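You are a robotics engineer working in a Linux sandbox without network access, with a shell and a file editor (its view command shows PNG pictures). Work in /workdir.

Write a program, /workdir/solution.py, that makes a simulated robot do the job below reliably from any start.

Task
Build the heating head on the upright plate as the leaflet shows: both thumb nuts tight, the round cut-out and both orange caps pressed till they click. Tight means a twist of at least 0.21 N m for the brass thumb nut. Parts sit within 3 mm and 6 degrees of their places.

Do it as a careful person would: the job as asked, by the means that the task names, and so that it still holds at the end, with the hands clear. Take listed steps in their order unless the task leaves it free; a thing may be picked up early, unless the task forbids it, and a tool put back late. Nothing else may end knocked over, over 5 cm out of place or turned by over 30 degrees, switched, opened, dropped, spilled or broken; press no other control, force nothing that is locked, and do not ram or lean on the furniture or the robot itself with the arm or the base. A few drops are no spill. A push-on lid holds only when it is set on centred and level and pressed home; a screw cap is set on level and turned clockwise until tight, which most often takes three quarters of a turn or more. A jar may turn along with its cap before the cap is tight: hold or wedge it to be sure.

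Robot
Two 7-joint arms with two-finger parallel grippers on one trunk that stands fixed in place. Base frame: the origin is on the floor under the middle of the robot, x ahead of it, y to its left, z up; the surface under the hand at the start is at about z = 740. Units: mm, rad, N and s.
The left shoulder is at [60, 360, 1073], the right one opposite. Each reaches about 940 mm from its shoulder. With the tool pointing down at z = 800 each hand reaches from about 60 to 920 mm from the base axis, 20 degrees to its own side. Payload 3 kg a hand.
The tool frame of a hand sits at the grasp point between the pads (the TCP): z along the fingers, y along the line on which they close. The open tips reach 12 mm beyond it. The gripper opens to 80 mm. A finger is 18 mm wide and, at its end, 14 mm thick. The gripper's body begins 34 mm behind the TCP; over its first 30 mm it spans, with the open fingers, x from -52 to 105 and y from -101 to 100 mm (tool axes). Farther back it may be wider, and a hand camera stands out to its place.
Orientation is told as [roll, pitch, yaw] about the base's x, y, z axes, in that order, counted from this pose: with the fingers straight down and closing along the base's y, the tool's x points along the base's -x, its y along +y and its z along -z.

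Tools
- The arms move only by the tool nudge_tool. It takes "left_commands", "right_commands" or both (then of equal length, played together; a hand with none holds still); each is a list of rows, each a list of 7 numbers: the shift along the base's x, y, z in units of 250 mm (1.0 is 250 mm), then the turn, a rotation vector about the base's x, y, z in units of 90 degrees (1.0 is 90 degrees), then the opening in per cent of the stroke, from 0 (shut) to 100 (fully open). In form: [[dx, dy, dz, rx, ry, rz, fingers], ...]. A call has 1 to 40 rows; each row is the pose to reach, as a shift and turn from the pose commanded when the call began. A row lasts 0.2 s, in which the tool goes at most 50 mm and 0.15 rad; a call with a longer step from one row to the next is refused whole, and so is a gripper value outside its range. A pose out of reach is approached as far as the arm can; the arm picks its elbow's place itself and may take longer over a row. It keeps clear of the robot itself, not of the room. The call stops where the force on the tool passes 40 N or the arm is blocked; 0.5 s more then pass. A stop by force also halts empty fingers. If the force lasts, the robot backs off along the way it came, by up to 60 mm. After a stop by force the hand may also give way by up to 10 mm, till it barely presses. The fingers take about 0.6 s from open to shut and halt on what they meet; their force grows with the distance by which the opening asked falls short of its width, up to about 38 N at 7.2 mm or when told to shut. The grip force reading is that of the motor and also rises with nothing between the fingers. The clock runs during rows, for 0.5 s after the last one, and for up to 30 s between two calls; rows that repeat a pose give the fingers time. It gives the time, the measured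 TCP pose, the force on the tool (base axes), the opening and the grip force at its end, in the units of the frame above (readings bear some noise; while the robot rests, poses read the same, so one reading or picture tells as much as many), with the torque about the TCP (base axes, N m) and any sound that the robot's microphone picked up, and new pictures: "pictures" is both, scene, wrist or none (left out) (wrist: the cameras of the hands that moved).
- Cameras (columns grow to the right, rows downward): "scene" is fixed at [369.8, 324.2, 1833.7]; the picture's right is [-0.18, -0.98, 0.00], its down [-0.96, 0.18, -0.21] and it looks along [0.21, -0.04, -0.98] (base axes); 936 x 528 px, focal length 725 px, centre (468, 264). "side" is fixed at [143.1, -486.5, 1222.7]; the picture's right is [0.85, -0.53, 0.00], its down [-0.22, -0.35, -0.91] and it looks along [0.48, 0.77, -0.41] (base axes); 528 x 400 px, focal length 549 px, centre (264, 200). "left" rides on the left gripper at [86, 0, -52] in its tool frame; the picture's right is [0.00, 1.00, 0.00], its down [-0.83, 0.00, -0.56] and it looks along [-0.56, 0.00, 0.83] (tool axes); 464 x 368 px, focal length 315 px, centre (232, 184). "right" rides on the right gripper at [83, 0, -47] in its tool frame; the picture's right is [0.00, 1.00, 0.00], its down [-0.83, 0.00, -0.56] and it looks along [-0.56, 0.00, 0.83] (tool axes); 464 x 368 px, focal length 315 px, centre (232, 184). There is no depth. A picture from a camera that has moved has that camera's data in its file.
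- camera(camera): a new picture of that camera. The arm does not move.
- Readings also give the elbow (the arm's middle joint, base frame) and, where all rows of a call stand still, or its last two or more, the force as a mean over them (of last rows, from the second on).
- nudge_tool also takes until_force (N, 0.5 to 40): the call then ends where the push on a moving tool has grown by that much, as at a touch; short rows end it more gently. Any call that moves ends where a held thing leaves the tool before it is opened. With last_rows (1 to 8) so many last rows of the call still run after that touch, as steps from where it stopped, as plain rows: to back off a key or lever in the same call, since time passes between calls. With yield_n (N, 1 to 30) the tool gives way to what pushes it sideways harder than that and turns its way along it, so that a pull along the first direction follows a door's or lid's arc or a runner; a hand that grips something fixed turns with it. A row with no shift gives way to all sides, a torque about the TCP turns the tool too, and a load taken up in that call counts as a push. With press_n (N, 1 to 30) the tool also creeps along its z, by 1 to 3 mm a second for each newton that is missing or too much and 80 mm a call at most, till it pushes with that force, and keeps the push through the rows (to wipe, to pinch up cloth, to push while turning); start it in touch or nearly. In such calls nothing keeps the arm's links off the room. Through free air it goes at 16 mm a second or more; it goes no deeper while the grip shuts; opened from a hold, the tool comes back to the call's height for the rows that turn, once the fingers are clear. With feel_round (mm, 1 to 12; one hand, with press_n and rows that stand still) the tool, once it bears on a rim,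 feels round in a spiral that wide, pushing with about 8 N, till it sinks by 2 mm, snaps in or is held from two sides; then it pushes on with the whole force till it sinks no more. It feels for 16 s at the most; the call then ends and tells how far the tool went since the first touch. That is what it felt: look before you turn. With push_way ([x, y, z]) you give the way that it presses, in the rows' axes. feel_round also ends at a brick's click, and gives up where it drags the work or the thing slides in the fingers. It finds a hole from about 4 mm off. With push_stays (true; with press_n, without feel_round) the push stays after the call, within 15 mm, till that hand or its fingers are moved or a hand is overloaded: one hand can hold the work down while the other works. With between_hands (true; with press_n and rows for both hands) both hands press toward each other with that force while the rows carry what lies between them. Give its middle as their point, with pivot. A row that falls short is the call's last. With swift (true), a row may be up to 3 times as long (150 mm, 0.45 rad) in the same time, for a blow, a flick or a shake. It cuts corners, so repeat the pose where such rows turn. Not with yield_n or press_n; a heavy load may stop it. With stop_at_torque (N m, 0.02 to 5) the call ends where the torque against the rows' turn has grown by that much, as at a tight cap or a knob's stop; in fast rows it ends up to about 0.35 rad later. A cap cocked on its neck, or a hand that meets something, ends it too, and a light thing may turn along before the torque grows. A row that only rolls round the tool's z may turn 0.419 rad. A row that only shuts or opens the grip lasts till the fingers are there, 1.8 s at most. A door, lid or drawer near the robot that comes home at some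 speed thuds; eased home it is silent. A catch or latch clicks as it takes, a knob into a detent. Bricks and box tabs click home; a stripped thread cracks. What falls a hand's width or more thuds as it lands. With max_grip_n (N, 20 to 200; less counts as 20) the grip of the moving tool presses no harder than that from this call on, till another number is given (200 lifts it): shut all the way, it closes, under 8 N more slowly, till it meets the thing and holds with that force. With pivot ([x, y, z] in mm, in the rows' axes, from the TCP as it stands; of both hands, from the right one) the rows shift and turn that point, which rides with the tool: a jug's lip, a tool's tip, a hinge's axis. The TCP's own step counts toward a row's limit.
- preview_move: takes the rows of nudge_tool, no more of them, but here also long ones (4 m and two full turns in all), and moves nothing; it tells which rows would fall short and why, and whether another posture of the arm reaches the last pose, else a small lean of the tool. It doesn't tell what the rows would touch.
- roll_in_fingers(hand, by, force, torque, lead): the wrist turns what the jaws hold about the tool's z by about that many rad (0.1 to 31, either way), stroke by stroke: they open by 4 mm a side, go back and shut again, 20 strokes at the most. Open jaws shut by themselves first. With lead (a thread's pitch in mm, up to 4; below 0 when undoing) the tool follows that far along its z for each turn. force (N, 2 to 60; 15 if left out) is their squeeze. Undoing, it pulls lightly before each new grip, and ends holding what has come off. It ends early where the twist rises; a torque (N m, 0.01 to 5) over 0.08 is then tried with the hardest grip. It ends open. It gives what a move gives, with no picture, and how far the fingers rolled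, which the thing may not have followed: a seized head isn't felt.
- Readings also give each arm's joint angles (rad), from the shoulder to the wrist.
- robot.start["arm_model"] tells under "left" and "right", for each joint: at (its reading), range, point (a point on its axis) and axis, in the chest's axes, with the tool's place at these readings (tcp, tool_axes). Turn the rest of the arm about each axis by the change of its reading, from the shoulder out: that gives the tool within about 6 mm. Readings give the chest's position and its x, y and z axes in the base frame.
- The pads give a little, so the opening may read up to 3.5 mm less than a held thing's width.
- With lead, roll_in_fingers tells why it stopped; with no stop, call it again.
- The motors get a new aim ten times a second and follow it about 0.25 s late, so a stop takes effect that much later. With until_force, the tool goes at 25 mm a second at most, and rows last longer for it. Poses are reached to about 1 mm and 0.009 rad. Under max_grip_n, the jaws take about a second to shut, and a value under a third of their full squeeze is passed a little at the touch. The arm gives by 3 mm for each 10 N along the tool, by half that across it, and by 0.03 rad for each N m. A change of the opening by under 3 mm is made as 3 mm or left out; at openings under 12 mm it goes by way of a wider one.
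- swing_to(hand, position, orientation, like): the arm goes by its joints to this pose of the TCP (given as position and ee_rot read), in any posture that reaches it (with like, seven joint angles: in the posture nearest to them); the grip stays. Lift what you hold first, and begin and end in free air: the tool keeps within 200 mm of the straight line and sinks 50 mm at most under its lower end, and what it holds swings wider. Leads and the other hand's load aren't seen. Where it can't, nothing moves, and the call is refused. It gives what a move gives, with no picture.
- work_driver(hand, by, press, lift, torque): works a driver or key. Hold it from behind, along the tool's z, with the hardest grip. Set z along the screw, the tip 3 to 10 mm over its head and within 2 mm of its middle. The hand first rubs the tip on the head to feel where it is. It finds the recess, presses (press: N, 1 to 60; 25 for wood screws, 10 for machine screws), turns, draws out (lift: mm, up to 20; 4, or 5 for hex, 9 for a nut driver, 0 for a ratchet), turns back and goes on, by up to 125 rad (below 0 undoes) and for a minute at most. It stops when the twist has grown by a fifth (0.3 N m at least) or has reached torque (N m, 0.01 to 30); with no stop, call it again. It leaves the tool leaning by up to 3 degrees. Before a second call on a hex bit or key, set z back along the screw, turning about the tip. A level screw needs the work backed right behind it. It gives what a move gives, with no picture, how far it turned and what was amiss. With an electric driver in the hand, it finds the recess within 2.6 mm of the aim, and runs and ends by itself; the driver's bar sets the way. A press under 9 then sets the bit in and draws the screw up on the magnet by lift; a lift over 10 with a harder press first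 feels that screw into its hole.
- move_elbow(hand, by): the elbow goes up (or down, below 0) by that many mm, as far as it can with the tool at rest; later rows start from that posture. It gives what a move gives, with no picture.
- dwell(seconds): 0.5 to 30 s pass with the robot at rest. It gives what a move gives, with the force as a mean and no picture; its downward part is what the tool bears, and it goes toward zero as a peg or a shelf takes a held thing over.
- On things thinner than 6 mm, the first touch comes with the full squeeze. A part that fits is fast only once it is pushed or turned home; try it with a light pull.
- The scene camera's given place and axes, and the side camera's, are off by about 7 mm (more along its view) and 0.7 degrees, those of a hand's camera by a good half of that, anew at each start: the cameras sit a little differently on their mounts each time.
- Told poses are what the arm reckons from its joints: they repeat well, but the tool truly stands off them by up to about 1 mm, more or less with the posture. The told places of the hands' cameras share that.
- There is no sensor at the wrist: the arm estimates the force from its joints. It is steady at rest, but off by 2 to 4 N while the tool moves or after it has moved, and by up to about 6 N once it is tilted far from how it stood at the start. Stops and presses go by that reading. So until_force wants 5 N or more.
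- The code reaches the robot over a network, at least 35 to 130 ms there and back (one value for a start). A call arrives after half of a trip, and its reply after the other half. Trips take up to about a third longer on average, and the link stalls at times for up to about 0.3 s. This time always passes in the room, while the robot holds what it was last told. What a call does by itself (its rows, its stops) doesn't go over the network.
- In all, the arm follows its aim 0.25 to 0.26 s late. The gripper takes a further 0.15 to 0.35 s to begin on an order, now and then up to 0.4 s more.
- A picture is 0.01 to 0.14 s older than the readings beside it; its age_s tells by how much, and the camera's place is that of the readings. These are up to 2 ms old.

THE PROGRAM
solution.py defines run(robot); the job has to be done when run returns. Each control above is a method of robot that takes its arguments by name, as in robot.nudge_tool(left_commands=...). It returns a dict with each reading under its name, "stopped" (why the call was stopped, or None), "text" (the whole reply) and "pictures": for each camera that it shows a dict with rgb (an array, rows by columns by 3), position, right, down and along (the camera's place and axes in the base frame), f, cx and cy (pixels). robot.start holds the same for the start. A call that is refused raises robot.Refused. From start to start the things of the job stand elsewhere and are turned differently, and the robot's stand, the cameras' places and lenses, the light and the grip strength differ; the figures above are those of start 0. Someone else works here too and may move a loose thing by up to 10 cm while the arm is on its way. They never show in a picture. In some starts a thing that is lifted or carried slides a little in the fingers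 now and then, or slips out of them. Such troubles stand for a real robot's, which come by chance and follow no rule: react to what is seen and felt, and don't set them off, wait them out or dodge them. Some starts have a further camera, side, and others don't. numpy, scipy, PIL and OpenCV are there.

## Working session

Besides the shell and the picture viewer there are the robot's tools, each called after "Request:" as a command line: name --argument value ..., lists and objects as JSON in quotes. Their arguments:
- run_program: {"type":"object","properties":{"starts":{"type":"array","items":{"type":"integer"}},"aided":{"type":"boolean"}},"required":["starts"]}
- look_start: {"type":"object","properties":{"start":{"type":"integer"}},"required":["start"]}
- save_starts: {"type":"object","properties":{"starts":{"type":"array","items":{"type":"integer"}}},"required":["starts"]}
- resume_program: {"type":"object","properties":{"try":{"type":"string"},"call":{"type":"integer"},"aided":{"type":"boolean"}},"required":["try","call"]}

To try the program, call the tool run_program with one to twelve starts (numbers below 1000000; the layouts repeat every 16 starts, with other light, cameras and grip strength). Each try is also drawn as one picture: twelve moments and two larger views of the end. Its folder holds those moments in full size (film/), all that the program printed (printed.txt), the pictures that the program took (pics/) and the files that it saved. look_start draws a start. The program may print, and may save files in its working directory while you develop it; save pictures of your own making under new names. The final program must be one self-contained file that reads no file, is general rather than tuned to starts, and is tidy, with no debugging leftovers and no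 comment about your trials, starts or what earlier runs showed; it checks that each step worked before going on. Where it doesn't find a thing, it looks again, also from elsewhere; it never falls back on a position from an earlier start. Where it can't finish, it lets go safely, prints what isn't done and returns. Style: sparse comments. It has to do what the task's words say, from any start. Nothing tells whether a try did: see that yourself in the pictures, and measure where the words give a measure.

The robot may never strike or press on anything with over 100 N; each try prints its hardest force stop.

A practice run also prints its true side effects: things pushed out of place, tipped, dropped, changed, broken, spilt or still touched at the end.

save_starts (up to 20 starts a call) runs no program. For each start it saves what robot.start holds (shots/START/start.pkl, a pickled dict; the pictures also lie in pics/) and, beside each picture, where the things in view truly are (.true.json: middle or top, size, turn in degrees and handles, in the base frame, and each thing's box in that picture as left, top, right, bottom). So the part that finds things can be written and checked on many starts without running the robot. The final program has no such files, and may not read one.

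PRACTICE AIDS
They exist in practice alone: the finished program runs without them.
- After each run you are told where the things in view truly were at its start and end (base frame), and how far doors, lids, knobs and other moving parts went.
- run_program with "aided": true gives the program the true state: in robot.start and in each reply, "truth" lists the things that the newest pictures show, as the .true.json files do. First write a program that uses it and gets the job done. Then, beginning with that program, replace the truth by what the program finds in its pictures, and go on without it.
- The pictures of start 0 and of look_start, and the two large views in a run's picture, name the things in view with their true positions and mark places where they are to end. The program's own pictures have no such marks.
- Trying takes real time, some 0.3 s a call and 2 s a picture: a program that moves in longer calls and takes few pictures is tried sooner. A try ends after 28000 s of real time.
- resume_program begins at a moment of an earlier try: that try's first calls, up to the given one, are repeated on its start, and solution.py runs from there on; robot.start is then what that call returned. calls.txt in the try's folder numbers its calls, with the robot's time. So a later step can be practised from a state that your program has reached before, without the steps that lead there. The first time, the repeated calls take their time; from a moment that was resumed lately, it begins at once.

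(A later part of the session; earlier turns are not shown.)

```bash
cd /workdir && cat src/a_shapes.py src/b_arm.py
```

```text
"""Builds the heating head on the upright plate with the left arm.

A small segmentation network labels the hand camera's pictures, shape models are fitted to
those labels, and each part is picked and placed along collision-checked moves.
Units are mm, rad and N; a pose is a 4x4 matrix in the base frame.
"""
import base64
import io
import itertools
import lzma
from contextlib import suppress
from dataclasses import dataclass
from functools import cache, cached_property, partial
from operator import attrgetter

import cv2
import numpy as np
from numpy.linalg import inv as inverse
from scipy import ndimage
from scipy.spatial.transform import Rotation
from scipy.special import softmax

cv2.setNumThreads(1)

# ---------------------------------------------------------------- poses

X, Y, Z = np.eye(3)
DEG = np.pi / 180


def pose(position=(0, 0, 0), rotation=None):
    result = np.eye(4)
    result[:3, 3] = position
    if rotation is not None:
        result[:3, :3] = rotation
    return result


def shift(x=0.0, y=0.0, z=0.0):
    return pose((x, y, z))


def spin(vector):
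    return cv2.Rodrigues(np.asarray(vector, float))[0]


def turn(axis, angle):
    return pose(rotation=spin(np.multiply(axis, angle)))


def rotvec(matrix):
    return Rotation.from_matrix(matrix[:3, :3]).as_rotvec()


def apply(frame, points):
    return np.asarray(points) @ frame[:3, :3].T + frame[:3, 3]


def norm(vector):
    return float(np.linalg.norm(vector))


def unit(vector):
    return np.asarray(vector, float) / max(norm(vector), 1e-9)


def angle_between(a, b):
    return float(np.arccos(np.clip(unit(a) @ unit(b), -1, 1)))


def wrap(angle):
    return (angle + np.pi) % (2 * np.pi) - np.pi


def heading(vector):
    return float(np.arctan2(vector[1], vector[0]))


# ---------------------------------------------------------------- shapes

CLASSES = ("background rubber base plate rod wood tube link sensor bead spacer shield pad "
           "flange tag washer nut cutout bush cap leaflet clutter").split()
SIDE, FACE, MARK = range(3)
TABLE, PLATE_HEIGHT, STUD, WELL, PIN = 740.0, 113.7, 56.0, 37.0, 19.0
EITHER_WAY_UP = ("bead", "spacer", "washer", "pad")


class Mesh:
    """Triangles, each labelled with a class and with the kind of surface that it is."""

    def __init__(self, triangles, labels):
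        self.triangles = np.asarray(triangles, float).reshape(-1, 3, 3)
        self.labels = np.broadcast_to(labels, len(self.triangles))

    @cached_property
    def corners(self):
        """The corners of the box round it."""
        return np.array(list(itertools.product(*zip(self.triangles.min((0, 1)), self.triangles.max((0, 1))))))

    @cached_property
    def radius(self):
        return norm(np.ptp(self.corners, axis=0)[:2]) / 2

    @cached_property
    def samples(self):
        """Some points spread evenly over it, and their classes."""
        points = (np.array([(6, 1, 1), (1, 6, 1), (1, 1, 6)]) / 8 @ self.triangles).reshape(-1, 3)
        chosen, distances = [0], np.full(len(points), np.inf)
        while len(chosen) < 50:
            distances = np.minimum(distances, np.linalg.norm(points - points[chosen[-1]], axis=1))
            chosen.append(distances.argmax())
        return points[chosen], self.labels[np.array(chosen) // 3] // 3

    def __add__(self, other):
        return join([self, other])

    def at(self, frame):
        return Mesh(apply(frame, self.triangles), self.labels)


def join(meshes):
    return Mesh(np.concatenate([m.triangles for m in meshes]), np.concatenate([m.labels for m in meshes]))


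def label(name, kind):
    return CLASSES.index(name) * 3 + kind


def band(lower, upper, name, kind):
    """The surface between two closed loops that run counterclockwise about z."""
    lower_next, upper_next = np.roll(lower, -1, 0), np.roll(upper, -1, 0)
    triangles = np.concatenate([np.stack([lower, lower_next, upper_next], 1),
                                np.stack([lower, upper_next, upper], 1)])
    area = np.cross(triangles[:, 1] - triangles[:, 0], triangles[:, 2] - triangles[:, 0])
    return Mesh(triangles[np.abs(area).sum(1) > 1e-6], label(name, kind))


def loop(outline, z):
    return np.column_stack([outline, np.full(len(outline), z)])


def circle(radius, count=24):
    angles = np.arange(count) * 2 * np.pi / count
    return np.column_stack([np.cos(angles), np.sin(angles)]) * radius * (1.006 if count == 24 else 1)


def rectangle(x, y, corner=0.0):
    signs = np.array([(1, 1), (-1, 1), (-1, -1), (1, -1)])
    if not corner:
        return signs * (x, y)
    angles = (np.arange(4)[:, None] + np.linspace(0, 1, 5)) * np.pi / 2
    arcs = np.stack([np.cos(angles), np.sin(angles)], -1) * corner
    return (arcs + signs[:, None] * (x - corner, y - corner)).reshape(-1, 2)


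def lid(outline, z, name, kind, up=True):
    rim, centre = loop(outline, z), loop(outline * 0 + outline.mean(0), z)
    return band(rim, centre, name, kind) if up else band(centre, rim, name, kind)


def prism(outline, low, high, name, ends=FACE):
    return (band(loop(outline, low), loop(outline, high), name, SIDE)
            + lid(outline, high, name, ends) + lid(outline, low, name, ends, False))


def lathe(name, profile, marks=(), count=24):
    """A turned shape from (radius, z) points; marks are the numbers of its marked segments."""
    return join([band(loop(circle(r0, count), z0), loop(circle(r1, count), z1), name,
                      MARK if i in marks else FACE if z0 == z1 else SIDE)
                 for i, ((r0, z0), (r1, z1)) in enumerate(zip(profile, profile[1:]))])


def sleeve(name, radius, height, bore, chamfer):
    return lathe(name, [(0, 0), (bore, 0), (radius - chamfer, 0), (radius, chamfer), (radius, height - chamfer),
                        (radius - chamfer, height), (bore, height), (0, height)], (0, 6))


def openings(name, holes, low, high):
    return join([lid(circle(radius) + (0, y), z, name, MARK, up)
                 for y, radius in holes for z, up in ((high + 0.05, True), (low - 0.05, False)) if np.isfinite(z)])


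def four_holes(outer, inner):
    return [(-STUD, outer), (-PIN, inner), (PIN, inner), (STUD, outer)]


def rod(radius, low, high, tip):
    return lathe("rod", [(radius, low), (radius, high - tip), (radius - 0.5 * tip, high), (0, high + 0.01)], count=12)


def element_mesh():
    angles = np.linspace(0, np.pi, 9)
    spokes = np.column_stack([0 * angles, -np.cos(angles), -np.sin(angles)])
    spokes = np.vstack([spokes[:1], spokes, spokes[-1:]])
    centres = spokes * PIN + (0, 0, PIN + 4)
    centres[[0, -1], 2] = 64
    section = circle(3.95, 12)
    rings = [c + section[:, :1] * X - section[:, 1:] * s for c, s in zip(centres, spokes)]
    pieces = [band(b, a, "tube", SIDE) for a, b in zip(rings, rings[1:])]
    for y in (-PIN, PIN):
        pieces += [lid(section + (0, y), 64, "tube", SIDE), rod(2, 64, 120, 2).at(shift(y=y))]
    return join(pieces)


def tag_mesh():
    ring = circle(8)
    blade = np.vstack([ring[18:], ring[:7], [(-19, 8), (-19, -8)]])
    return (prism(blade, 0, 1.8, "tag") + openings("tag", [(0, 3.4)], 0, 1.8)
            + prism(rectangle(5, 6, 2.5), -38, -19, "tag", SIDE).at(shift(z=5) @ turn(Y, 90 * DEG)))


def plate_mesh():
    """The origin lies in the middle of the top; the red dot faces -x and lies towards +y."""
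    dot = lid(circle(7), 0, "plate", MARK).at(shift(-11.05, WELL, -14) @ turn(Y, -90 * DEG))
    return join([prism(rectangle(11, 70), -74, 0, "plate"), dot,
                 openings("plate", [(-WELL, 3.5), (WELL, 4)], -np.inf, 0),
                 lid(rectangle(4.5, 23.5, 3), 0.05, "plate", MARK),
                 rod(2.95, 0, 48, 1.2).at(shift(y=STUD)), rod(2.95, 0, 48, 1.2).at(shift(y=-STUD))])


def holder_mesh():
    return prism(rectangle(21.5, 80.5), 10, 40, "plate") + prism(rectangle(45, 95), 0, 10, "base")


def board_mesh():
    pieces = [prism(rectangle(48, 84), 0, 8, "wood"), prism(rectangle(4, 5) + (8, 50), 8, 16, "wood", SIDE)]
    pieces += [prism(circle(2, 8) + (-28, y), 8, 13, "rod", SIDE) for y in (-66, -22, 22, 66)]
    for y in (-50, 50):
        pieces += [prism(circle(5, 12) + (26, y), 8, 16, "wood", SIDE),
                   prism(circle(2, 8) + (26, y), 16, 21, "rod", SIDE)]
    return join(pieces)


def rack_mesh():
    holes = openings("wood", [(-62, 4.8), (-22, 4.8), (22, 3.8), (62, 3.4)], -np.inf, 34).at(shift(-28))
    return prism(rectangle(48, 80), 0, 34, "wood") + holes + lid(rectangle(4.7, 24) + (30, 0), 34.05, "wood", MARK)


MESHES = {
    "plate": plate_mesh(), "holder": holder_mesh(), "rack": rack_mesh(), "board": board_mesh(),
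    "leaflet": prism(rectangle(148.5, 210), -3, 0, "leaflet", SIDE).at(shift(z=5) @ turn(Y, -60 * DEG) @ shift(148.5)),
    "element": element_mesh(), "tag": tag_mesh(),
    "link": lathe("link", [(0, 0), (2.7, 0.01), (3.5, 0.8), (3.5, 22), (6.5, 22.01), (6.5, 36.2), (5.7, 37), (0, 37)]),
    "sensor": lathe("sensor", [(0, 0), (2.2, 0.01), (3, 1), (3, 30)])
    + lathe("sensor", [(0, 30), (6.7, 30.01), (6.7, 41.7), (5.7, 42.5), (0, 42.51)], count=6)
    + lathe("sensor", [(3.9, 42.5), (3.9, 45.3), (3.3, 46), (0, 46)], (0, 1, 2)),
    "bead": sleeve("bead", 7.5, 13, 3.4, 0.7),
    "spacer": sleeve("spacer", 8, 18, 4.4, 0.7),
    "washer": sleeve("washer", 7.9, 1.8, 3.4, 0.2),
    "nut": lathe("nut", [(0, 0), (3.7, 0), (7, 0), (7, 5), (13.3, 5), (14, 5.7), (14, 14.3), (13.3, 15),
                         (3.7, 15), (0, 15)], (0, 8)),
    "cutout": lathe("cutout", [(0, 0), (7.2, 0), (8, 0.8), (8, 6), (8, 16.1), (7.3, 16.8), (2.5, 16.8), (2.5, 19.8),
                               (0, 19.81)], (0, 1, 2)),
    "bush": lathe("bush", [(0, 0), (3, 0), (4.5, 0), (4.5, 8), (7.5, 8), (7.5, 18.3), (6.8, 19), (3.4, 19),
                           (0, 19)], (0, 7)),
    "cap": lathe("cap", [(0, 0), (3.2, 0), (6.5, 0), (6.5, 14), (4.7, 16), (0, 16)], (0,)),
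    "shield": prism(rectangle(26.5, 74), 10, 12, "shield") + openings("shield", four_holes(3.5, 5.4), 10, 12)
    + join([prism(rectangle(1, 74) + (x, 0), 0, 10, "shield", SIDE) for x in (-25.5, 25.5)]),
    "pad": prism(rectangle(22, 72, 3), 0, 10, "pad") + openings("pad", four_holes(3.5, 5.4), 0, 10),
    "flange": prism(rectangle(25, 74, 6), 0, 10, "flange") + openings("flange", four_holes(3.5, 5.4), 0, 10)
    + openings("flange", [(0, 8.4)], -np.inf, 10)
    + join([prism(rectangle(21, 1) + (0, y), 10, 13, "flange", SIDE) for y in (-66.5, -45.5, 45.5, 66.5)]),
}
MESHES["stand"] = MESHES["holder"] + MESHES["plate"].at(shift(z=PLATE_HEIGHT))


def finger_mesh():
    """The finger on the +y side of the tool frame, with the jaws shut."""
    outline = rectangle(8.4, 8) + (0, -2.3)
    end = prism(outline, 0.2, 9.6, "rubber", SIDE) + prism(outline, 9.6, 14, "background", SIDE)
    knee, root = rectangle(8.4, 3.65) + (0, 11.85), rectangle(10.5, 5) + (0, 22.7)
    return end.at(turn(X, -90 * DEG)) + band(loop(root, -26), loop(knee, -5.7), "background", SIDE)


FINGER = finger_mesh()


def fingers(width):
    one = FINGER.at(shift(y=width / 2))
    return one + one.at(turn(Z, np.pi))


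class Thing:
    """A shape at a pose in the base frame or, while it is held, in the tool frame."""

    def __init__(self, name, frame, held=False, shape=None):
        self.name, self.pose, self.held, self.shape = name, frame, held, shape or MESHES[name]
        self.score, self.shunned, self.place = 0.0, [], np.eye(4)
        self.gripped, self.firm = 0.0, False

    @property
    def mesh(self):
        return self.shape.at(self.pose)

    @property
    def centre(self):
        return apply(self.pose, self.shape.corners.mean(0))

    def move(self, twist):
        """Shifts it by the first three numbers and turns it about its centre by the last three."""
        self.pose = pose(self.centre + twist[:3], spin(twist[3:])) @ pose(-self.centre) @ self.pose


def expand(counts):
    """For runs of the given lengths: each item's run and its place in that run."""
    owner = np.repeat(np.arange(len(counts)), counts)
    return owner, np.arange(len(owner)) - (np.cumsum(counts) - counts)[owner]


def rasterize(triangles, focal, centre, size):
    """Per pixel, the number of the nearest triangle (-1 for none) and its inverse depth."""
    width, height = size
    u, v, w = (triangles @ np.array([[focal, 0, 0], [0, focal, 0], [*centre, 1]])).T
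    ahead, rows = w.min(0) > 1, v / np.maximum(w, 1)
    top = np.where(ahead, np.ceil(rows.min(0)), 0).clip(0, height)
    bottom = np.where(ahead, np.floor(rows.max(0)), height).clip(-1, height - 1)
    ids = np.flatnonzero((bottom >= top) & (w.max(0) > 1) & (u.max(0) >= 0) & ((u - width * w).min(0) < 0))
    u, v, w = u[:, ids], v[:, ids], w[:, ids]
    i, j = [2, 0, 1], [1, 2, 0]
    a, b, c = v[i] * w[j] - w[i] * v[j], w[i] * u[j] - u[i] * w[j], u[i] * v[j] - v[i] * u[j]
    volume = (c * w).sum(0)
    owner, row = expand(np.where(volume > 1e-3, bottom[ids] - top[ids] + 1, 0).astype(int))
    y = top[ids][owner] + row
    slope, offset = np.where(a == 0, 1e-12, a)[:, owner], b[:, owner] * y + c[:, owner]
    cut = -offset / slope
    left = np.ceil(np.where(slope > 0, cut, 0).max(0) - 1e-6).clip(0, width)
    right = np.floor(np.where(slope < 0, cut, width).min(0) + 1e-6).clip(-1, width - 1)
    step = slope.sum(0) / volume[owner] * 2.0 ** 30
    first = step * left + offset.sum(0) / volume[owner] * 2.0 ** 30
    span, column = expand((right - left + 1).clip(0).astype(int))
    keys = (first[span] + step[span] * column).astype(np.int64) << 20 | (ids[owner] + 1)[span]
    buffer = np.zeros(width * height, np.int64)
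    np.maximum.at(buffer, (y * width + left).astype(int)[span] + column, keys)
    buffer = buffer.reshape(height, width)
    return (buffer & 0xFFFFF) - 1, (buffer >> 20) / 2.0 ** 30


# ---------------------------------------------------------------- arm

DOWN = pose(rotation=np.diag([-1.0, 1.0, -1.0]))
FULL_OPENING, TIP = 80.0, 12.0


def tool_pose(position, yaw=0.0, pitch=0.0, roll=0.0):
    """With the fingers down the camera lies towards -x; a positive pitch raises it."""
    return pose(position) @ turn(Z, yaw) @ turn(Y, pitch) @ turn(X, roll) @ DOWN


def blend(start, end, share):
    between = spin(rotvec(end @ inverse(start)) * share) @ start[:3, :3]
    return pose(start[:3, 3] + (end[:3, 3] - start[:3, 3]) * share, between)


def gap(start, end):
    return norm(end[:3, 3] - start[:3, 3]), norm(rotvec(end @ inverse(start)))


class Kinematics:
    def __init__(self, model, chest):
        self.zero = np.array(model["at"])
        self.axes = np.array([unit(axis) for axis in model["axis"]]) @ chest[:3, :3].T
        self.points = apply(chest, model["point"])
        self.tool = chest @ pose(model["tcp"], Rotation.from_matrix(np.transpose(model["tool_axes"])).as_matrix())
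        self.low, self.high = np.transpose(model["range"])

    def forward(self, joints):
        """For rows of joint angles: the tool poses, and each joint's axis and a point on it."""
        frame = np.tile(np.eye(4), (len(joints), 1, 1))
        axes, points = np.empty((2, len(joints), 7, 3))
        for i, (axis, point) in enumerate(zip(self.axes, self.points)):
            axes[:, i], points[:, i] = frame[:, :3, :3] @ axis, frame[:, :3, :3] @ point + frame[:, :3, 3]
            step = np.tile(np.eye(4), (len(joints), 1, 1))
            step[:, :3, :3] = Rotation.from_rotvec(np.outer(joints[:, i] - self.zero[i], axis)).as_matrix()
            step[:, :3, 3] = point - step[:, :3, :3] @ point
            frame = frame @ step
        return frame @ self.tool, axes, points

    def solve(self, targets):
        """Elbow-up postures for these tool poses, and each one's distance from trouble in rad."""
        targets = np.reshape(targets, (-1, 4, 4))
        offset = targets[:, :3, 3] - 200 * targets[:, :3, 2] - self.points[0]
        azimuth = np.arctan2(offset[:, 1], offset[:, 0])
        yaw = np.arctan2(-targets[:, 0, 1], targets[:, 1, 1])
        middle = (self.low[6] + self.high[6]) / 2
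        joints = np.tile([0.0, 0.2, 0.0, 1.7, 0.0, 1.2, 0.0], (len(targets), 1))
        joints[:, 0], joints[:, 6] = -azimuth, wrap(yaw - azimuth - middle) + middle
        ease = np.array([1, 1, 0.15, 1, 1, 1, 1])
        for _ in range(20):
            frames, axes, points = self.forward(joints)
            turned = Rotation.from_matrix(targets[:, :3, :3] @ frames[:, :3, :3].transpose(0, 2, 1))
            error = np.hstack([(targets[:, :3, 3] - frames[:, :3, 3]) / 400, turned.as_rotvec()])
            slopes = np.dstack([np.cross(axes, frames[:, None, :3, 3] - points) / 400, axes]) * ease[:, None]
            normal = slopes.transpose(0, 2, 1) @ slopes + 1e-3 * np.eye(6)
            step = ease * (slopes @ np.linalg.solve(normal, error[..., None]))[..., 0]
            joints = np.clip(joints + step / np.abs(step / 0.5).max(1, keepdims=True).clip(1), self.low, self.high)
        room = np.minimum(joints - self.low, self.high - joints).min(1)
        room = np.min([room, joints[:, 3] - 0.55, joints[:, 5] + 0.15], 0)
        return joints, np.where(np.abs(error).max(1) < 3e-3, room, -1.0)


class Arm:
    def __init__(self, robot, side):
        self.robot, self.side, self.reading = robot, side, robot.start
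        self.opening, self.aim, self.sounds = self.width, self.pose, ""

    def read(self, name):
        return np.array(self.reading[f"{self.side}_{name}"], float)

    @property
    def pose(self):
        return pose(self.read("position"), Rotation.from_euler("xyz", self.read("ee_rot")).as_matrix()) @ DOWN

    @property
    def position(self):
        return self.read("position")

    @property
    def width(self):
        return float(self.read("width"))

    @property
    def force(self):
        return self.read("wrist_force")

    @property
    def joints(self):
        return self.read("joint angles")

    def swing(self, tool, joints):
        """Goes by the joints to a pose, in the posture nearest to these angles."""
        angles = Rotation.from_matrix(tool[:3, :3] @ DOWN[:3, :3]).as_euler("xyz")
        self.reading = self.robot.swing_to(hand=self.side, position=tool[:3, 3].tolist(),
                                           orientation=angles.tolist(), like=joints.tolist())
        self.aim = self.pose

    def play(self, poses, **options):
        """One call with a row for each pose; tells why it ended early, if it did."""
        percent = np.clip(100 * self.opening / FULL_OPENING, 0, 100)
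        rows = [[*(p[:3, 3] - self.aim[:3, 3]) / 250, *rotvec(p @ inverse(self.aim)) / (np.pi / 2), percent]
                for p in poses]
        self.reading = self.robot.nudge_tool(**{f"{self.side}_commands": np.array(rows).tolist()}, **options)
        self.sounds += str(self.reading.get("heard", ""))
        distance, angle = gap(self.pose, poses[-1])
        stopped = self.reading["stopped"]
        if stopped or "press_n" in options or "yield_n" in options:
            self.aim = self.pose
        elif distance > 1.3 + 0.3 * norm(self.force) or angle > 0.015:
            self.aim, stopped = self.pose, "off course"
        else:
            self.aim = blend(poses[-1], self.pose, 0.2 if norm(self.force) < 3 else 0)
        return stopped

    def move(self, *waypoints, step=40.0, rest=0, **options):
        """Straight lines through the waypoints; tells why the move ended early, if it did."""
        poses = [self.aim]
        for end in waypoints:
            start = poses[-1]
            distance, angle = gap(start, end)
            count = int(max(1, np.ceil(distance / step), np.ceil(angle / 0.13)))
            poses += [blend(start, end, (i + 1) / count) for i in range(count)]
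        poses = poses[1:] + poses[-1:] * rest
        for first in range(0, len(poses), 36):
            stopped = self.play(poses[first:first + 36], **options)
            if stopped:
                return stopped
        return None

    def grip(self, opening, **options):
        self.opening = opening
        self.play([self.aim] * 2, **options)
```

```bash
cd /workdir && cat src/c_sight.py src/e_scene.py
```

```text
# ---------------------------------------------------------------- pictures

LAYERS = {"stem": (9, 12, 24), "e1": (9, 24, 24), "dn2": (1, 96, 32), "e2": (9, 32, 32), "dn3": (1, 128, 40),
          "e3": (9, 40, 40), "dn4": (1, 160, 40), "e4": (9, 40, 40), "f4": (9, 40, 40), "up3": (1, 40, 40),
          "d3": (9, 40, 40), "up2": (1, 40, 32), "d2": (9, 32, 32), "up1": (1, 32, 24), "d1": (9, 24, 32),
          "head": (1, 32, 25)}
LOOK_ALIKES = (("spacer", "washer", "cutout", "bush", "rod"), ("shield", "plate"), ("pad", "wood"),
               ("nut", "tag", "sensor"), ("tube", "flange"))
KIN = np.array([[a == b or any(a in group and b in group for group in LOOK_ALIKES) for b in CLASSES]
                for a in CLASSES])


@cache
def weights():
    """Per layer: the taps as signed bytes, then their scale and the biases as floats."""
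    stream, layers = io.BytesIO(lzma.decompress(base64.b85decode("".join(WEIGHTS.split())))), {}
    for name, shape in LAYERS.items():
        taps = np.frombuffer(stream.read(np.prod(shape)), np.int8).reshape(shape)
        scale, bias = np.frombuffer(stream.read(4 * shape[2]), "<f2").astype(np.float32).reshape(2, -1)
        layers[name] = taps * scale, bias
    return layers


def segment(rgb):
    """For each cell of 2 x 2 pixels, how likely each class and each kind of surface is."""
    def layer(name, x):
        taps, bias = weights()[name]
        if len(taps) == 1:
            return x @ taps[0] + bias
        height, width, padded = *x.shape[:2], np.pad(x, ((1, 1), (1, 1), (0, 0)))
        return sum((padded[i // 3:, i % 3:][:height, :width] @ tap for i, tap in enumerate(taps)), bias)

    def residual(name, x):
        return (layer(name, x) + x).clip(0)

    def down(name, x):
        return layer(name, np.dstack([x[::2, ::2], x[::2, 1::2], x[1::2, ::2], x[1::2, 1::2]])).clip(0)

    def up(name, x):
        return layer(name, x).repeat(2, 0).repeat(2, 1)

    height, width = rgb.shape[:2]
    rgb = np.pad(rgb, ((0, -height % 16), (0, -width % 16), (0, 0)), "edge")
    colours = np.log((rgb + 30.0) / (170, 160, 145)) @ np.transpose([(1, 1, 1), (6, -6, 0), (3, 3, -6)])
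    first = residual("e1", down("stem", colours.astype(np.float32)))
    second = residual("e2", down("dn2", first))
    third = residual("e3", down("dn3", second))
    x = residual("f4", residual("e4", down("dn4", third)))
    x = residual("d2", up("up2", residual("d3", up("up3", x) + third)) + second)
    scores = layer("head", layer("d1", up("up1", x) + first).clip(0))[:height // 2, :width // 2]
    return [(softmax(part, -1) * 255 + 0.5).astype(np.uint8) for part in np.split(scores, [len(CLASSES)], -1)]


def sample(image, points):
    """The image's values at these (column, row) points; zero outside of it."""
    return ndimage.map_coordinates(image, np.moveaxis(points[..., ::-1], -1, 0), np.float32, order=1)


class Camera(Thing):
    """The hand camera in the tool frame, with the gains that give the table its usual colour."""

    def __init__(self, picture, tool):
        axes = Rotation.from_matrix(np.transpose([picture[axis] for axis in ("right", "down", "along")]))
        super().__init__("camera", inverse(tool) @ pose(picture["position"], axes.as_matrix()), True,
                         prism(rectangle(1, 1), -1, 1, "background"))
        self.gains = np.ones(3)

    def balance(self, pictures):
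        self.gains = (160, 148, 127) / np.median([p["rgb"][::4, ::4] for p in pictures], (0, 1, 2)).clip(20)


class View:
    """A labelled picture of the hand camera."""

    def __init__(self, picture, tool, width, mount):
        self.classes, self.kinds = segment((picture["rgb"] * mount.gains).clip(0, 255))
        self.focal, self.centre = picture["f"] / 2, np.array([picture["cx"], picture["cy"]]) / 2 - 0.5
        self.size = np.array(self.kinds.shape[1::-1])
        self.tool, self.width, self.mount = tool, width, mount
        self.fingers = Thing("fingers", np.eye(4), True, fingers(width))

    def camera(self, held=False):
        return self.mount.pose if held else self.tool @ self.mount.pose

    def to_camera(self, thing):
        return inverse(self.camera(thing.held)) @ thing.pose

    def project(self, points, held=False):
        """The cells that show these points, and their depths."""
        local = apply(inverse(self.camera(held)), points)
        return local[..., :2] / local[..., 2:].clip(5) * self.focal + self.centre, local[..., 2]

    def bounds(self, things, margin=0.0):
        corners = [apply(thing.pose, thing.shape.corners) for thing in things]
        cells = np.vstack([self.project(c, thing.held)[0] for c, thing in zip(corners, things)])
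        return np.floor(cells.min(0) - margin).clip(0, self.size), np.ceil(cells.max(0) + margin).clip(0, self.size)


class Window:
    """The part of a view round some things (or all of it), with the other things drawn into it once."""

    def __init__(self, view, things, others, margin=10.0, detail=3):
        low, high = view.bounds(things, margin) if things else (np.zeros(2), view.size)
        self.view, self.low, self.cells = view, low, (high - low).astype(int)
        self.scale = int(np.clip(170 / np.sqrt(self.cells.prod() + 1), 1, detail))
        self.region = np.s_[int(low[1]):int(high[1]), int(low[0]):int(high[0])]
        self.maps, self.backdrop = {}, (-1, 0, 0.0)
        if self.cells.min() > 3:
            near = [other for other in [*others, view.fingers] if other not in things and self.overlaps(other)]
            _, labels, nearness = self.draw(near)
            self.backdrop = -1, labels, nearness

    def overlaps(self, thing):
        low, high = self.view.bounds([thing])
        return (np.minimum(high, self.low + self.cells) > np.maximum(low, self.low)).all()

    def place(self, points):
        """Which of these points fall inside, the rows and columns of their cells, and their depths."""
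        cells, depths = self.view.project(points)
        inside = ((cells > self.low) & (cells < self.low + self.cells - 1)).all(-1) & (depths > 20)
        column, row = np.moveaxis(((cells - self.low) * inside[..., None] + 0.5).astype(int), -1, 0)
        return inside, (row, column), depths

    def draw(self, things):
        """Per pixel: which of the things shows (-1 for none), the label and the inverse depth."""
        size = self.cells * self.scale
        if not things:
            return np.full(size[::-1], -1), np.zeros(size[::-1], int), np.zeros(size[::-1])
        mesh = join([thing.shape.at(self.view.to_camera(thing)) for thing in things])
        centre = (self.view.centre - self.low + 0.5) * self.scale - 0.5
        index, nearness = rasterize(mesh.triangles, self.view.focal * self.scale, centre, size)
        owners = np.repeat(np.arange(len(things)), [len(thing.shape.labels) for thing in things])
        front = nearness > self.backdrop[2]
        return [np.where(front, new, old) for new, old in zip((owners[index], mesh.labels[index], nearness),
                                                              self.backdrop)]

    def likelihood(self, members, kind=None):
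        """How likely each cell shows one of these classes, and that kind of surface if one is given."""
        key = members.tobytes(), kind
        if key not in self.maps:
            self.maps[key] = self.view.classes[self.region][..., members].sum(-1, np.float32) / 255
            if kind is not None:
                self.maps[key] *= self.view.kinds[self.region][..., kind] / np.float32(255)
        return self.maps[key]

    def resemblance(self, number):
        return 0.6 * self.likelihood(np.arange(len(CLASSES)) == number) + 0.4 * self.likelihood(KIN[number])

    def outline(self, things):
        """Points on the drawn edges: their things, cells, normals, depths and the labels on either side."""
        owners, labels, nearness = (a.ravel() for a in self.draw(things))
        width, height = self.cells * self.scale
        keys, inner = owners * 100 + labels, np.zeros((height, width), bool)
        inner[3:-4, 3:-4] = True
        pairs = [np.flatnonzero((keys != np.roll(keys, -step)) & inner.ravel()) + [[0], [step]] for step in (1, width)]
        a, b = np.hstack(pairs)
        apart = np.abs(nearness[a] - nearness[b]) > (1 + 3 / (self.view.focal * self.scale * nearness[a] + 1e-9)
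                                                     ) * nearness[a] * nearness[b]
        side_a, side_b = labels[a] % 3 == SIDE, labels[b] % 3 == SIDE
        first = np.where(apart | (side_a == side_b), nearness[a] > nearness[b], side_a) & (nearness[a] > 0)
        a, b = np.where(first, a, b), np.where(first, b, a)
        keep = np.flatnonzero((owners[a] >= 0) & (labels[a] != labels[b]) & (labels[a] > 2))
        keep = keep[::1 + len(keep) // (400 + 100 * len(things))]
        a, b = a[keep], b[keep]
        around = np.array([(i, j) for i in range(-2, 3) for j in range(-2, 3)])
        inside = keys[a[:, None] + around @ (1, width)] == keys[a, None]
        outside = keys[b[:, None] + around @ (1, width)] == keys[b, None]
        pixel_a, pixel_b = np.column_stack([a % width, a // width]), np.column_stack([b % width, b // width])
        normals = (outside * 1.0 - inside) @ (around / (1 + 0.3 * (around ** 2).sum(1))[:, None]) + pixel_b - pixel_a
        normals /= np.linalg.norm(normals, axis=1, keepdims=True) + 1e-9
        cells = ((pixel_a + pixel_b) / 2 + 0.5) / self.scale - 0.5
        return owners[a], cells, normals, 1 / nearness[a], labels[a], labels[b]

    def search(self, cells, normals, inner, outer, reach):
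        """How far along each normal the picture has that edge, and how plain it is there."""
        steps = np.linspace(-2 * reach, 2 * reach, 2 * int(2.5 * reach + 1) + 1)
        points = (cells[:, None] + normals[:, None] * steps[:, None]).clip(0, self.cells - 1)
        drops = np.zeros((len(cells), len(steps) - 1))
        for a, b in set(zip(inner, outer)):
            chosen, members = (inner == a) & (outer == b), KIN[a // 3]
            if a // 3 == b // 3:
                fall, rise = (np.diff(sample(self.likelihood(members, c % 3), points[chosen])) for c in (a, b))
                drops[chosen] = np.minimum(-fall, rise)
            else:
                members = np.arange(len(CLASSES)) == a // 3 if members[b // 3] else members
                drops[chosen] = -np.diff(sample(self.likelihood(members), points[chosen]))
        places = (steps[1:] + steps[:-1]) / 2
        drops = drops.clip(0) * np.exp(-0.5 * (places / reach) ** 2)
        strength = drops.sum(1)
        return drops @ places / (strength + 1e-6), strength.clip(0, 1)

    def overlap(self, thing):
        """In cells: what is seen of the thing as drawn, what is drawn or seen, and what could be seen."""
        owners, labels, _ = self.draw([thing])
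        shrink = partial(cv2.resize, dsize=self.cells, interpolation=cv2.INTER_AREA)
        common = either = 0.0
        for number in set(thing.shape.labels // 3) - {0}:
            drawn = shrink(np.float32((owners == 0) & (labels // 3 == number)))
            taken = shrink(np.float32((owners < 0) & (KIN[number][labels // 3] | (labels % 3 == MARK))))
            seen = self.resemblance(number)
            near = cv2.dilate(drawn, np.ones((9, 9), np.uint8)) * (1 - cv2.dilate(taken, np.ones((3, 3), np.uint8)))
            shared = np.minimum(drawn, seen)
            common, either = common + shared.sum(), either + (drawn + (seen - shared) * near).sum()
        kinds = np.dstack([shrink(np.float32((owners == 0) & (labels % 3 == kind))) for kind in range(3)])
        seen = self.view.kinds[self.region] / 255 * kinds.sum(2, keepdims=True)
        shared = np.minimum(kinds, seen).sum((0, 1))
        return common, either, kinds.sum(), shared, np.maximum(kinds, seen).sum((0, 1))


def windows_on(things, views, others, **options):
    windows = [Window(view, things, others, **options) for view in views]
    return [window for window in windows if window.cells.min() > 3]


def agreement(thing, windows):
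    """From 0 to 1, how well the pictures bear out a thing's pose; and how many cells of it they show."""
    if not windows:
        return 0.0, 0.0
    common, either, area, shared, kinds = (np.array(a) for a in zip(*[w.overlap(thing) for w in windows]))
    weight = 1 / np.sqrt(either + 20)
    shared, kinds = weight @ shared, weight @ kinds
    alike = (shared / (kinds + 1e-6)) @ np.sqrt(kinds) / (np.sqrt(kinds).sum() + 1e-6)
    return float(weight @ common / (weight @ either + 1e-6) * (0.5 + 0.5 * alike)), float(area.sum())


def fit(things, windows, spreads, reaches=(3, 2, 1.5, 1.2), mount_spread=None, play=0.4):
    """Moves the things, and the camera's mount if it has a spread, till their edges match the pictures.

    A spread tells how far a pose may be off, as shifts and turns along its frame's axes;
    `play` is how far the arm may be off its readings from one view to the next.
    """
    movers = [*things, windows[0].view.mount] if windows else []
    spreads = np.vstack([np.broadcast_to(spreads, (len(things), 6)), mount_spread or [1e-6] * 6])
    stiffness, moved = 1 / spreads.ravel() ** 2, np.zeros(spreads.size)
    for reach in reaches if windows else ():
        matrix, vector = np.diag(stiffness), -stiffness * moved
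        for window in windows:
            slopes, gaps = edge_equations(things, window, reach)
            whole = slopes.T @ np.column_stack([slopes, gaps])
            by_play = whole[:-3, -4:-1] @ inverse(whole[-3:, -4:-1] + np.eye(3) / play ** 2)
            whole = whole[:-3] - by_play @ whole[-3:]
            matrix, vector = matrix + whole[:, :-4], vector + whole[:, -1]
        step = np.linalg.solve(matrix, vector).reshape(-1, 6)
        step /= (np.linalg.norm(step[:, 3:], axis=1, keepdims=True) / 0.35).clip(1)
        moved += step.ravel()
        for mover, twist in zip(movers[:len(movers) - (mount_spread is None)], step):
            mover.move(twist)


def edge_equations(things, window, reach):
    """Weighted rows that tie the edges' gaps to moves of the things, of the mount and of the whole view."""
    view = window.view
    owners, cells, normals, depths, inner, outer = window.outline(things)
    gaps, weight = window.search(cells, normals, inner, outer, reach)
    rays = np.column_stack([(cells + window.low - view.centre) / view.focal, np.ones(len(cells))])
    pulls = np.column_stack([normals, -(normals * rays[:, :2]).sum(1)]) * (view.focal / depths)[:, None]
    points, slopes = rays * depths[:, None], np.zeros((len(cells), 6 * len(things) + 9))
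    for number, thing in enumerate(things):
        own, camera = owners == number, view.camera(thing.held)
        pull = pulls[own] @ camera[:3, :3].T
        slopes[own, 6 * number:6 * number + 6] = np.hstack([pull, np.cross(apply(camera, points[own]) - thing.centre,
                                                                           pull)])
        slopes[own, -3:] = 0 if thing.held else pull
        weight[own] *= min(1 / window.scale, 60 / (own.sum() + 1))
    slopes[:, -9:-3] = -np.hstack([pulls @ view.mount.pose[:3, :3].T, np.cross(points, pulls) @ view.mount.pose[:3, :3].T])
    scale = np.sqrt(weight / (1 + (2 * gaps / reach) ** 2)) / 0.5
    return slopes * scale[:, None], gaps * scale


# ---------------------------------------------------------------- finding things

FIXTURES, LARGE = ("leaflet", "stand", "rack", "board"), ("shield", "pad", "flange", "element")
SCORE = attrgetter("score")
SHOWS_AS = {"stand": "plate", "rack": "wood", "board": "wood", "element": "tube"}
STANDING, LYING, FREE = (15, 15, 0.3, 0.01, 0.01, 1), (15, 15, 0.6, 0.06, 0.06, 1), (15, 15, 6, 0.6, 0.6, 1)


def postures(name):
    """The ways a thing may rest: its turn, how deep it sits in a hole, and the spread of that pose."""
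    def round_about(tilt, count, sink=0.0, spread=STANDING, span=2 * np.pi):
        return [(turn(Z, span * i / count) @ tilt, sink, spread) for i in range(count)]

    level, side, over = np.eye(4), turn(Y, 90 * DEG), turn(X, np.pi)
    if name == "leaflet":
        return round_about(turn(Z, -np.pi / 3), 5, span=2.6)
    if name in FIXTURES:
        return round_about(level, 12)
    if name in ("shield", "pad", "flange"):
        return round_about(level, 6, span=np.pi) + round_about(over, 6 * (name != "pad"), span=np.pi)
    if name == "element":
        return round_about(level, 6, 30, LYING, np.pi) + round_about(side, 12, spread=LYING)
    if name == "tag":
        return round_about(level, 10) + [p for tilt in (over, turn(Y, 0.7), turn(Y, -0.7), turn(X, 0.9), turn(X, -0.9))
                                         for p in round_about(tilt, 10, spread=FREE)]
    if name == "washer":
        return round_about(level, 1) + round_about(turn(Y, 0.8), 6, spread=FREE)
    if name in EITHER_WAY_UP:
        return round_about(level, 1) + round_about(side, 4, spread=LYING, span=np.pi)
    sunk = {"bush": 8, "link": 20, "sensor": 28}
    return (round_about(level, 1) + round_about(over, 1) + round_about(side, 8, spread=LYING)
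            + round_about(level, int(name in sunk), sunk.get(name), LYING))


class Search:
    """Looks in some views for what the known things leave unexplained."""

    def __init__(self, views, known):
        self.views, self.known, self.ground = views, list(known), Terrain(known)
        self.windows = [Window(view, (), self.known, detail=1) for view in views]
        self.random = np.random.default_rng(0)

    def add(self, *things):
        self.known += things
        self.ground = Terrain(self.known)
        for window in self.windows:
            shown = list(filter(window.overlaps, things))
            if shown:
                window.backdrop = -1, *window.draw(shown)[1:]

    def unexplained(self, window, name):
        number = CLASSES.index(SHOWS_AS.get(name, name))
        taken = cv2.dilate(KIN[number][window.backdrop[1] // 3].astype(np.uint8), np.ones((3, 3), np.uint8))
        return window.resemblance(number) * (1 - taken)

    def seeds(self, name, maps):
        """Places on the ground where a patch of that thing shows, the plainest first."""
        size, found = np.ptp(MESHES[name].corners, axis=0), []
        for window, seen in zip(self.windows, maps):
            count, patches, stats, middles = cv2.connectedComponentsWithStats((seen > 0.45).astype(np.uint8))
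            camera, mass = window.view.camera(), ndimage.sum(seen ** 2, patches, range(count))
            for number in np.flatnonzero(stats[1:, cv2.CC_STAT_AREA] > 4) + 1:
                depths = np.arange(40, 700, 2.0)
                ray = apply(camera, np.outer(depths, [*(middles[number] - window.view.centre) / window.view.focal, 1]))
                hits = np.flatnonzero(ray[:, 2] < self.ground.heights(ray) + min(size[2] / 2, 16 if size[0] < 80 else 99))
                if len(hits):
                    share = mass[number] * (depths[hits[0]] / window.view.focal) ** 2 / (size[0] * size[1])
                    found.append((min(share, 1) * mass[number] / stats[number, cv2.CC_STAT_AREA], ray[hits[0]]))
        return [point for worth, point in sorted(found, key=lambda f: -f[0]) if worth > 0.04]

    def support(self, name, maps, poses):
        """How much of a thing at each of these poses falls on what looks like it."""
        points, classes = MESHES[name].samples
        points = points[KIN[CLASSES.index(SHOWS_AS.get(name, name))][classes]]
        points, total = points @ poses[..., :3, :3].swapaxes(-1, -2) + poses[..., None, :3, 3], 0.0
        for window, seen in zip(self.windows, maps):
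            inside, cells, depths = window.place(points)
            total += ((seen[cells] - 0.5) * inside * (window.backdrop[2][cells] * (depths - 3) < 1)).mean(-1)
        return total

    def guesses(self, name, maps, seed):
        """Rough poses near a seed, one for each likely posture, with their spreads."""
        shape, options = MESHES[name], postures(name)
        middle, reach = shape.corners.mean(0), shape.radius
        floor = TABLE if name in FIXTURES else float(self.ground.heights(seed))
        turns = np.array([tilt @ pose(-middle) for tilt, _, _ in options])
        state = np.array([(*seed[:2], floor - sink - apply(frame, shape.triangles)[..., 2].min(), 0)
                          for frame, (_, sink, _) in zip(turns, options)])
        rounds = 5 + int(np.sqrt(reach))
        for scale in np.geomspace(1, 0.08, rounds):
            noise = self.random.normal(size=(len(state), 24, 4)) * (0.4 * reach + 3, 0.4 * reach + 3, 0, 0.3) * scale
            noise[:, 0] = 0
            tries = state[:, None] + noise
            poses = np.tile(np.eye(4), (*tries.shape[:2], 1, 1))
            poses[..., :3, 3] = tries[..., :3]
            poses[..., :3, :3] = Rotation.from_euler("z", tries[..., 3].ravel()).as_matrix().reshape(-1, 24, 3, 3)
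            poses = poses @ turns[:, None]
            scores = self.support(name, maps, poses)
            best = np.arange(len(state)), scores.argmax(1)
            state = tries[best]
        scores, poses = scores[best], poses[best]
        order = np.argsort(-scores)[:11 if reach < 30 else 4]
        return [(Thing(name, poses[i]), options[i][2]) for i in order if scores[i] > max(0.05, 0.3 * scores.max())]

    def resolve(self, guesses, most=4):
        """Fits the guesses to the views that show most of them, and gives the one that agrees best."""
        first = guesses[0][0]
        windows = windows_on([thing for thing, _ in guesses], self.views, self.known, detail=2)
        windows = sorted(windows, key=lambda window: -agreement(first, [window])[1])[:most]
        coarse = (6, 4, 3) if first.name in FIXTURES else (3,)
        for thing, spread in guesses:
            fit([thing], windows, spread, (*coarse, 2, 1.5, 1.2))
            thing.score = agreement(thing, windows)[0] - 0.04 * (spread == FREE)
        best = max((thing for thing, _ in guesses), key=SCORE)
        other = Thing(first.name, best.pose)
        if first.name in FIXTURES:
            other.move([0, 0, 0, 0, 0, np.pi * (first.name != "leaflet")])
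        else:
            fit([other], windows, FREE, (2, 2, 1.5, 1.2, 1.2))
        other.score = agreement(other, windows)[0] - 0.04 * (first.name not in FIXTURES)
        return max(best, other, key=SCORE)

    def find(self, name, count=1):
        """Up to that many things of one kind, the best first."""
        maps, tried, found = [self.unexplained(window, name) for window in self.windows], [], []
        for seed in self.seeds(name, maps):
            if len(tried) > 2 * count + 8 or sum(thing.score > 0.7 for thing in distinct(found)) >= count:
                break
            if all(norm((seed - point)[:2]) > 0.8 * MESHES[name].radius + 3 for point in tried):
                tried.append(seed)
                guesses = self.guesses(name, maps, seed)
                if guesses:
                    found.append(self.resolve(guesses))
                    tried += [found[-1].centre] * (found[-1].score > 0.5)
        margin = -150 if name == "leaflet" else -20
        return distinct(thing for thing in found if thing.score > 0.33 and on_worktop(thing.centre, margin))[:count]

    def find_parts(self):
        """All parts that show. The large ones come first, since small ones may lie on them."""
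        parts = []
        for names in (LARGE, [name for name in HOLDS if name not in LARGE]):
            found = distinct(thing for name in names for thing in self.find(name, 1 + (name not in LARGE)))
            self.add(*found)
            parts += found
        return parts

    def clutter(self, earlier=None):
        """The heights of whatever else stands about: carved out of the views, or out of an earlier map."""
        places = np.moveaxis(np.indices(CELLS // 5), 0, -1) * 5.0 + CORNER + 2
        solid = Terrain([thing for thing in self.known if thing.name in HOLDS]).heights(places, 5) <= TABLE
        heights = np.full(CELLS // 5, TABLE, np.float32)
        maps = [(cv2.dilate(window.likelihood(np.arange(len(CLASSES)) > 1), np.ones((2, 2))),
                 ndimage.maximum_filter(window.backdrop[2], 3)) for window in self.windows]
        for level in TABLE + np.cumsum(np.geomspace(3, 35, 22)):
            solid &= True if earlier is None else earlier > level
            points = np.column_stack([places[solid], np.full(solid.sum(), level)])
            odd, bare = np.zeros((2, len(points)))
            for window, (seen, drawn) in zip(self.windows, maps):
                inside, cells, depths = window.place(points)
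                odd += inside & (drawn[cells] == 0) & (seen[cells] > 0.5)
                bare += inside & (drawn[cells] * depths < 1) & (seen[cells] < 0.3)
            solid[solid] = odd >= np.maximum(3 * bare, 2 if earlier is None else 0)
            heights[solid] = level + 3
        return heights


def distinct(things):
    """The best one of each group of things that claim the same room."""
    kept = []
    for thing in sorted(things, key=SCORE, reverse=True):
        if not any(coincide(thing, other) for other in kept):
            kept.append(thing)
    return kept


def coincide(a, b):
    """Whether the middle of one thing lies in the box of the other."""
    return any((np.abs(apply(inverse(one.pose), other.centre) - one.shape.corners.mean(0))
                < np.ptp(one.shape.corners, axis=0) / 2 + 2).all() for one, other in ((a, b), (b, a)))
```

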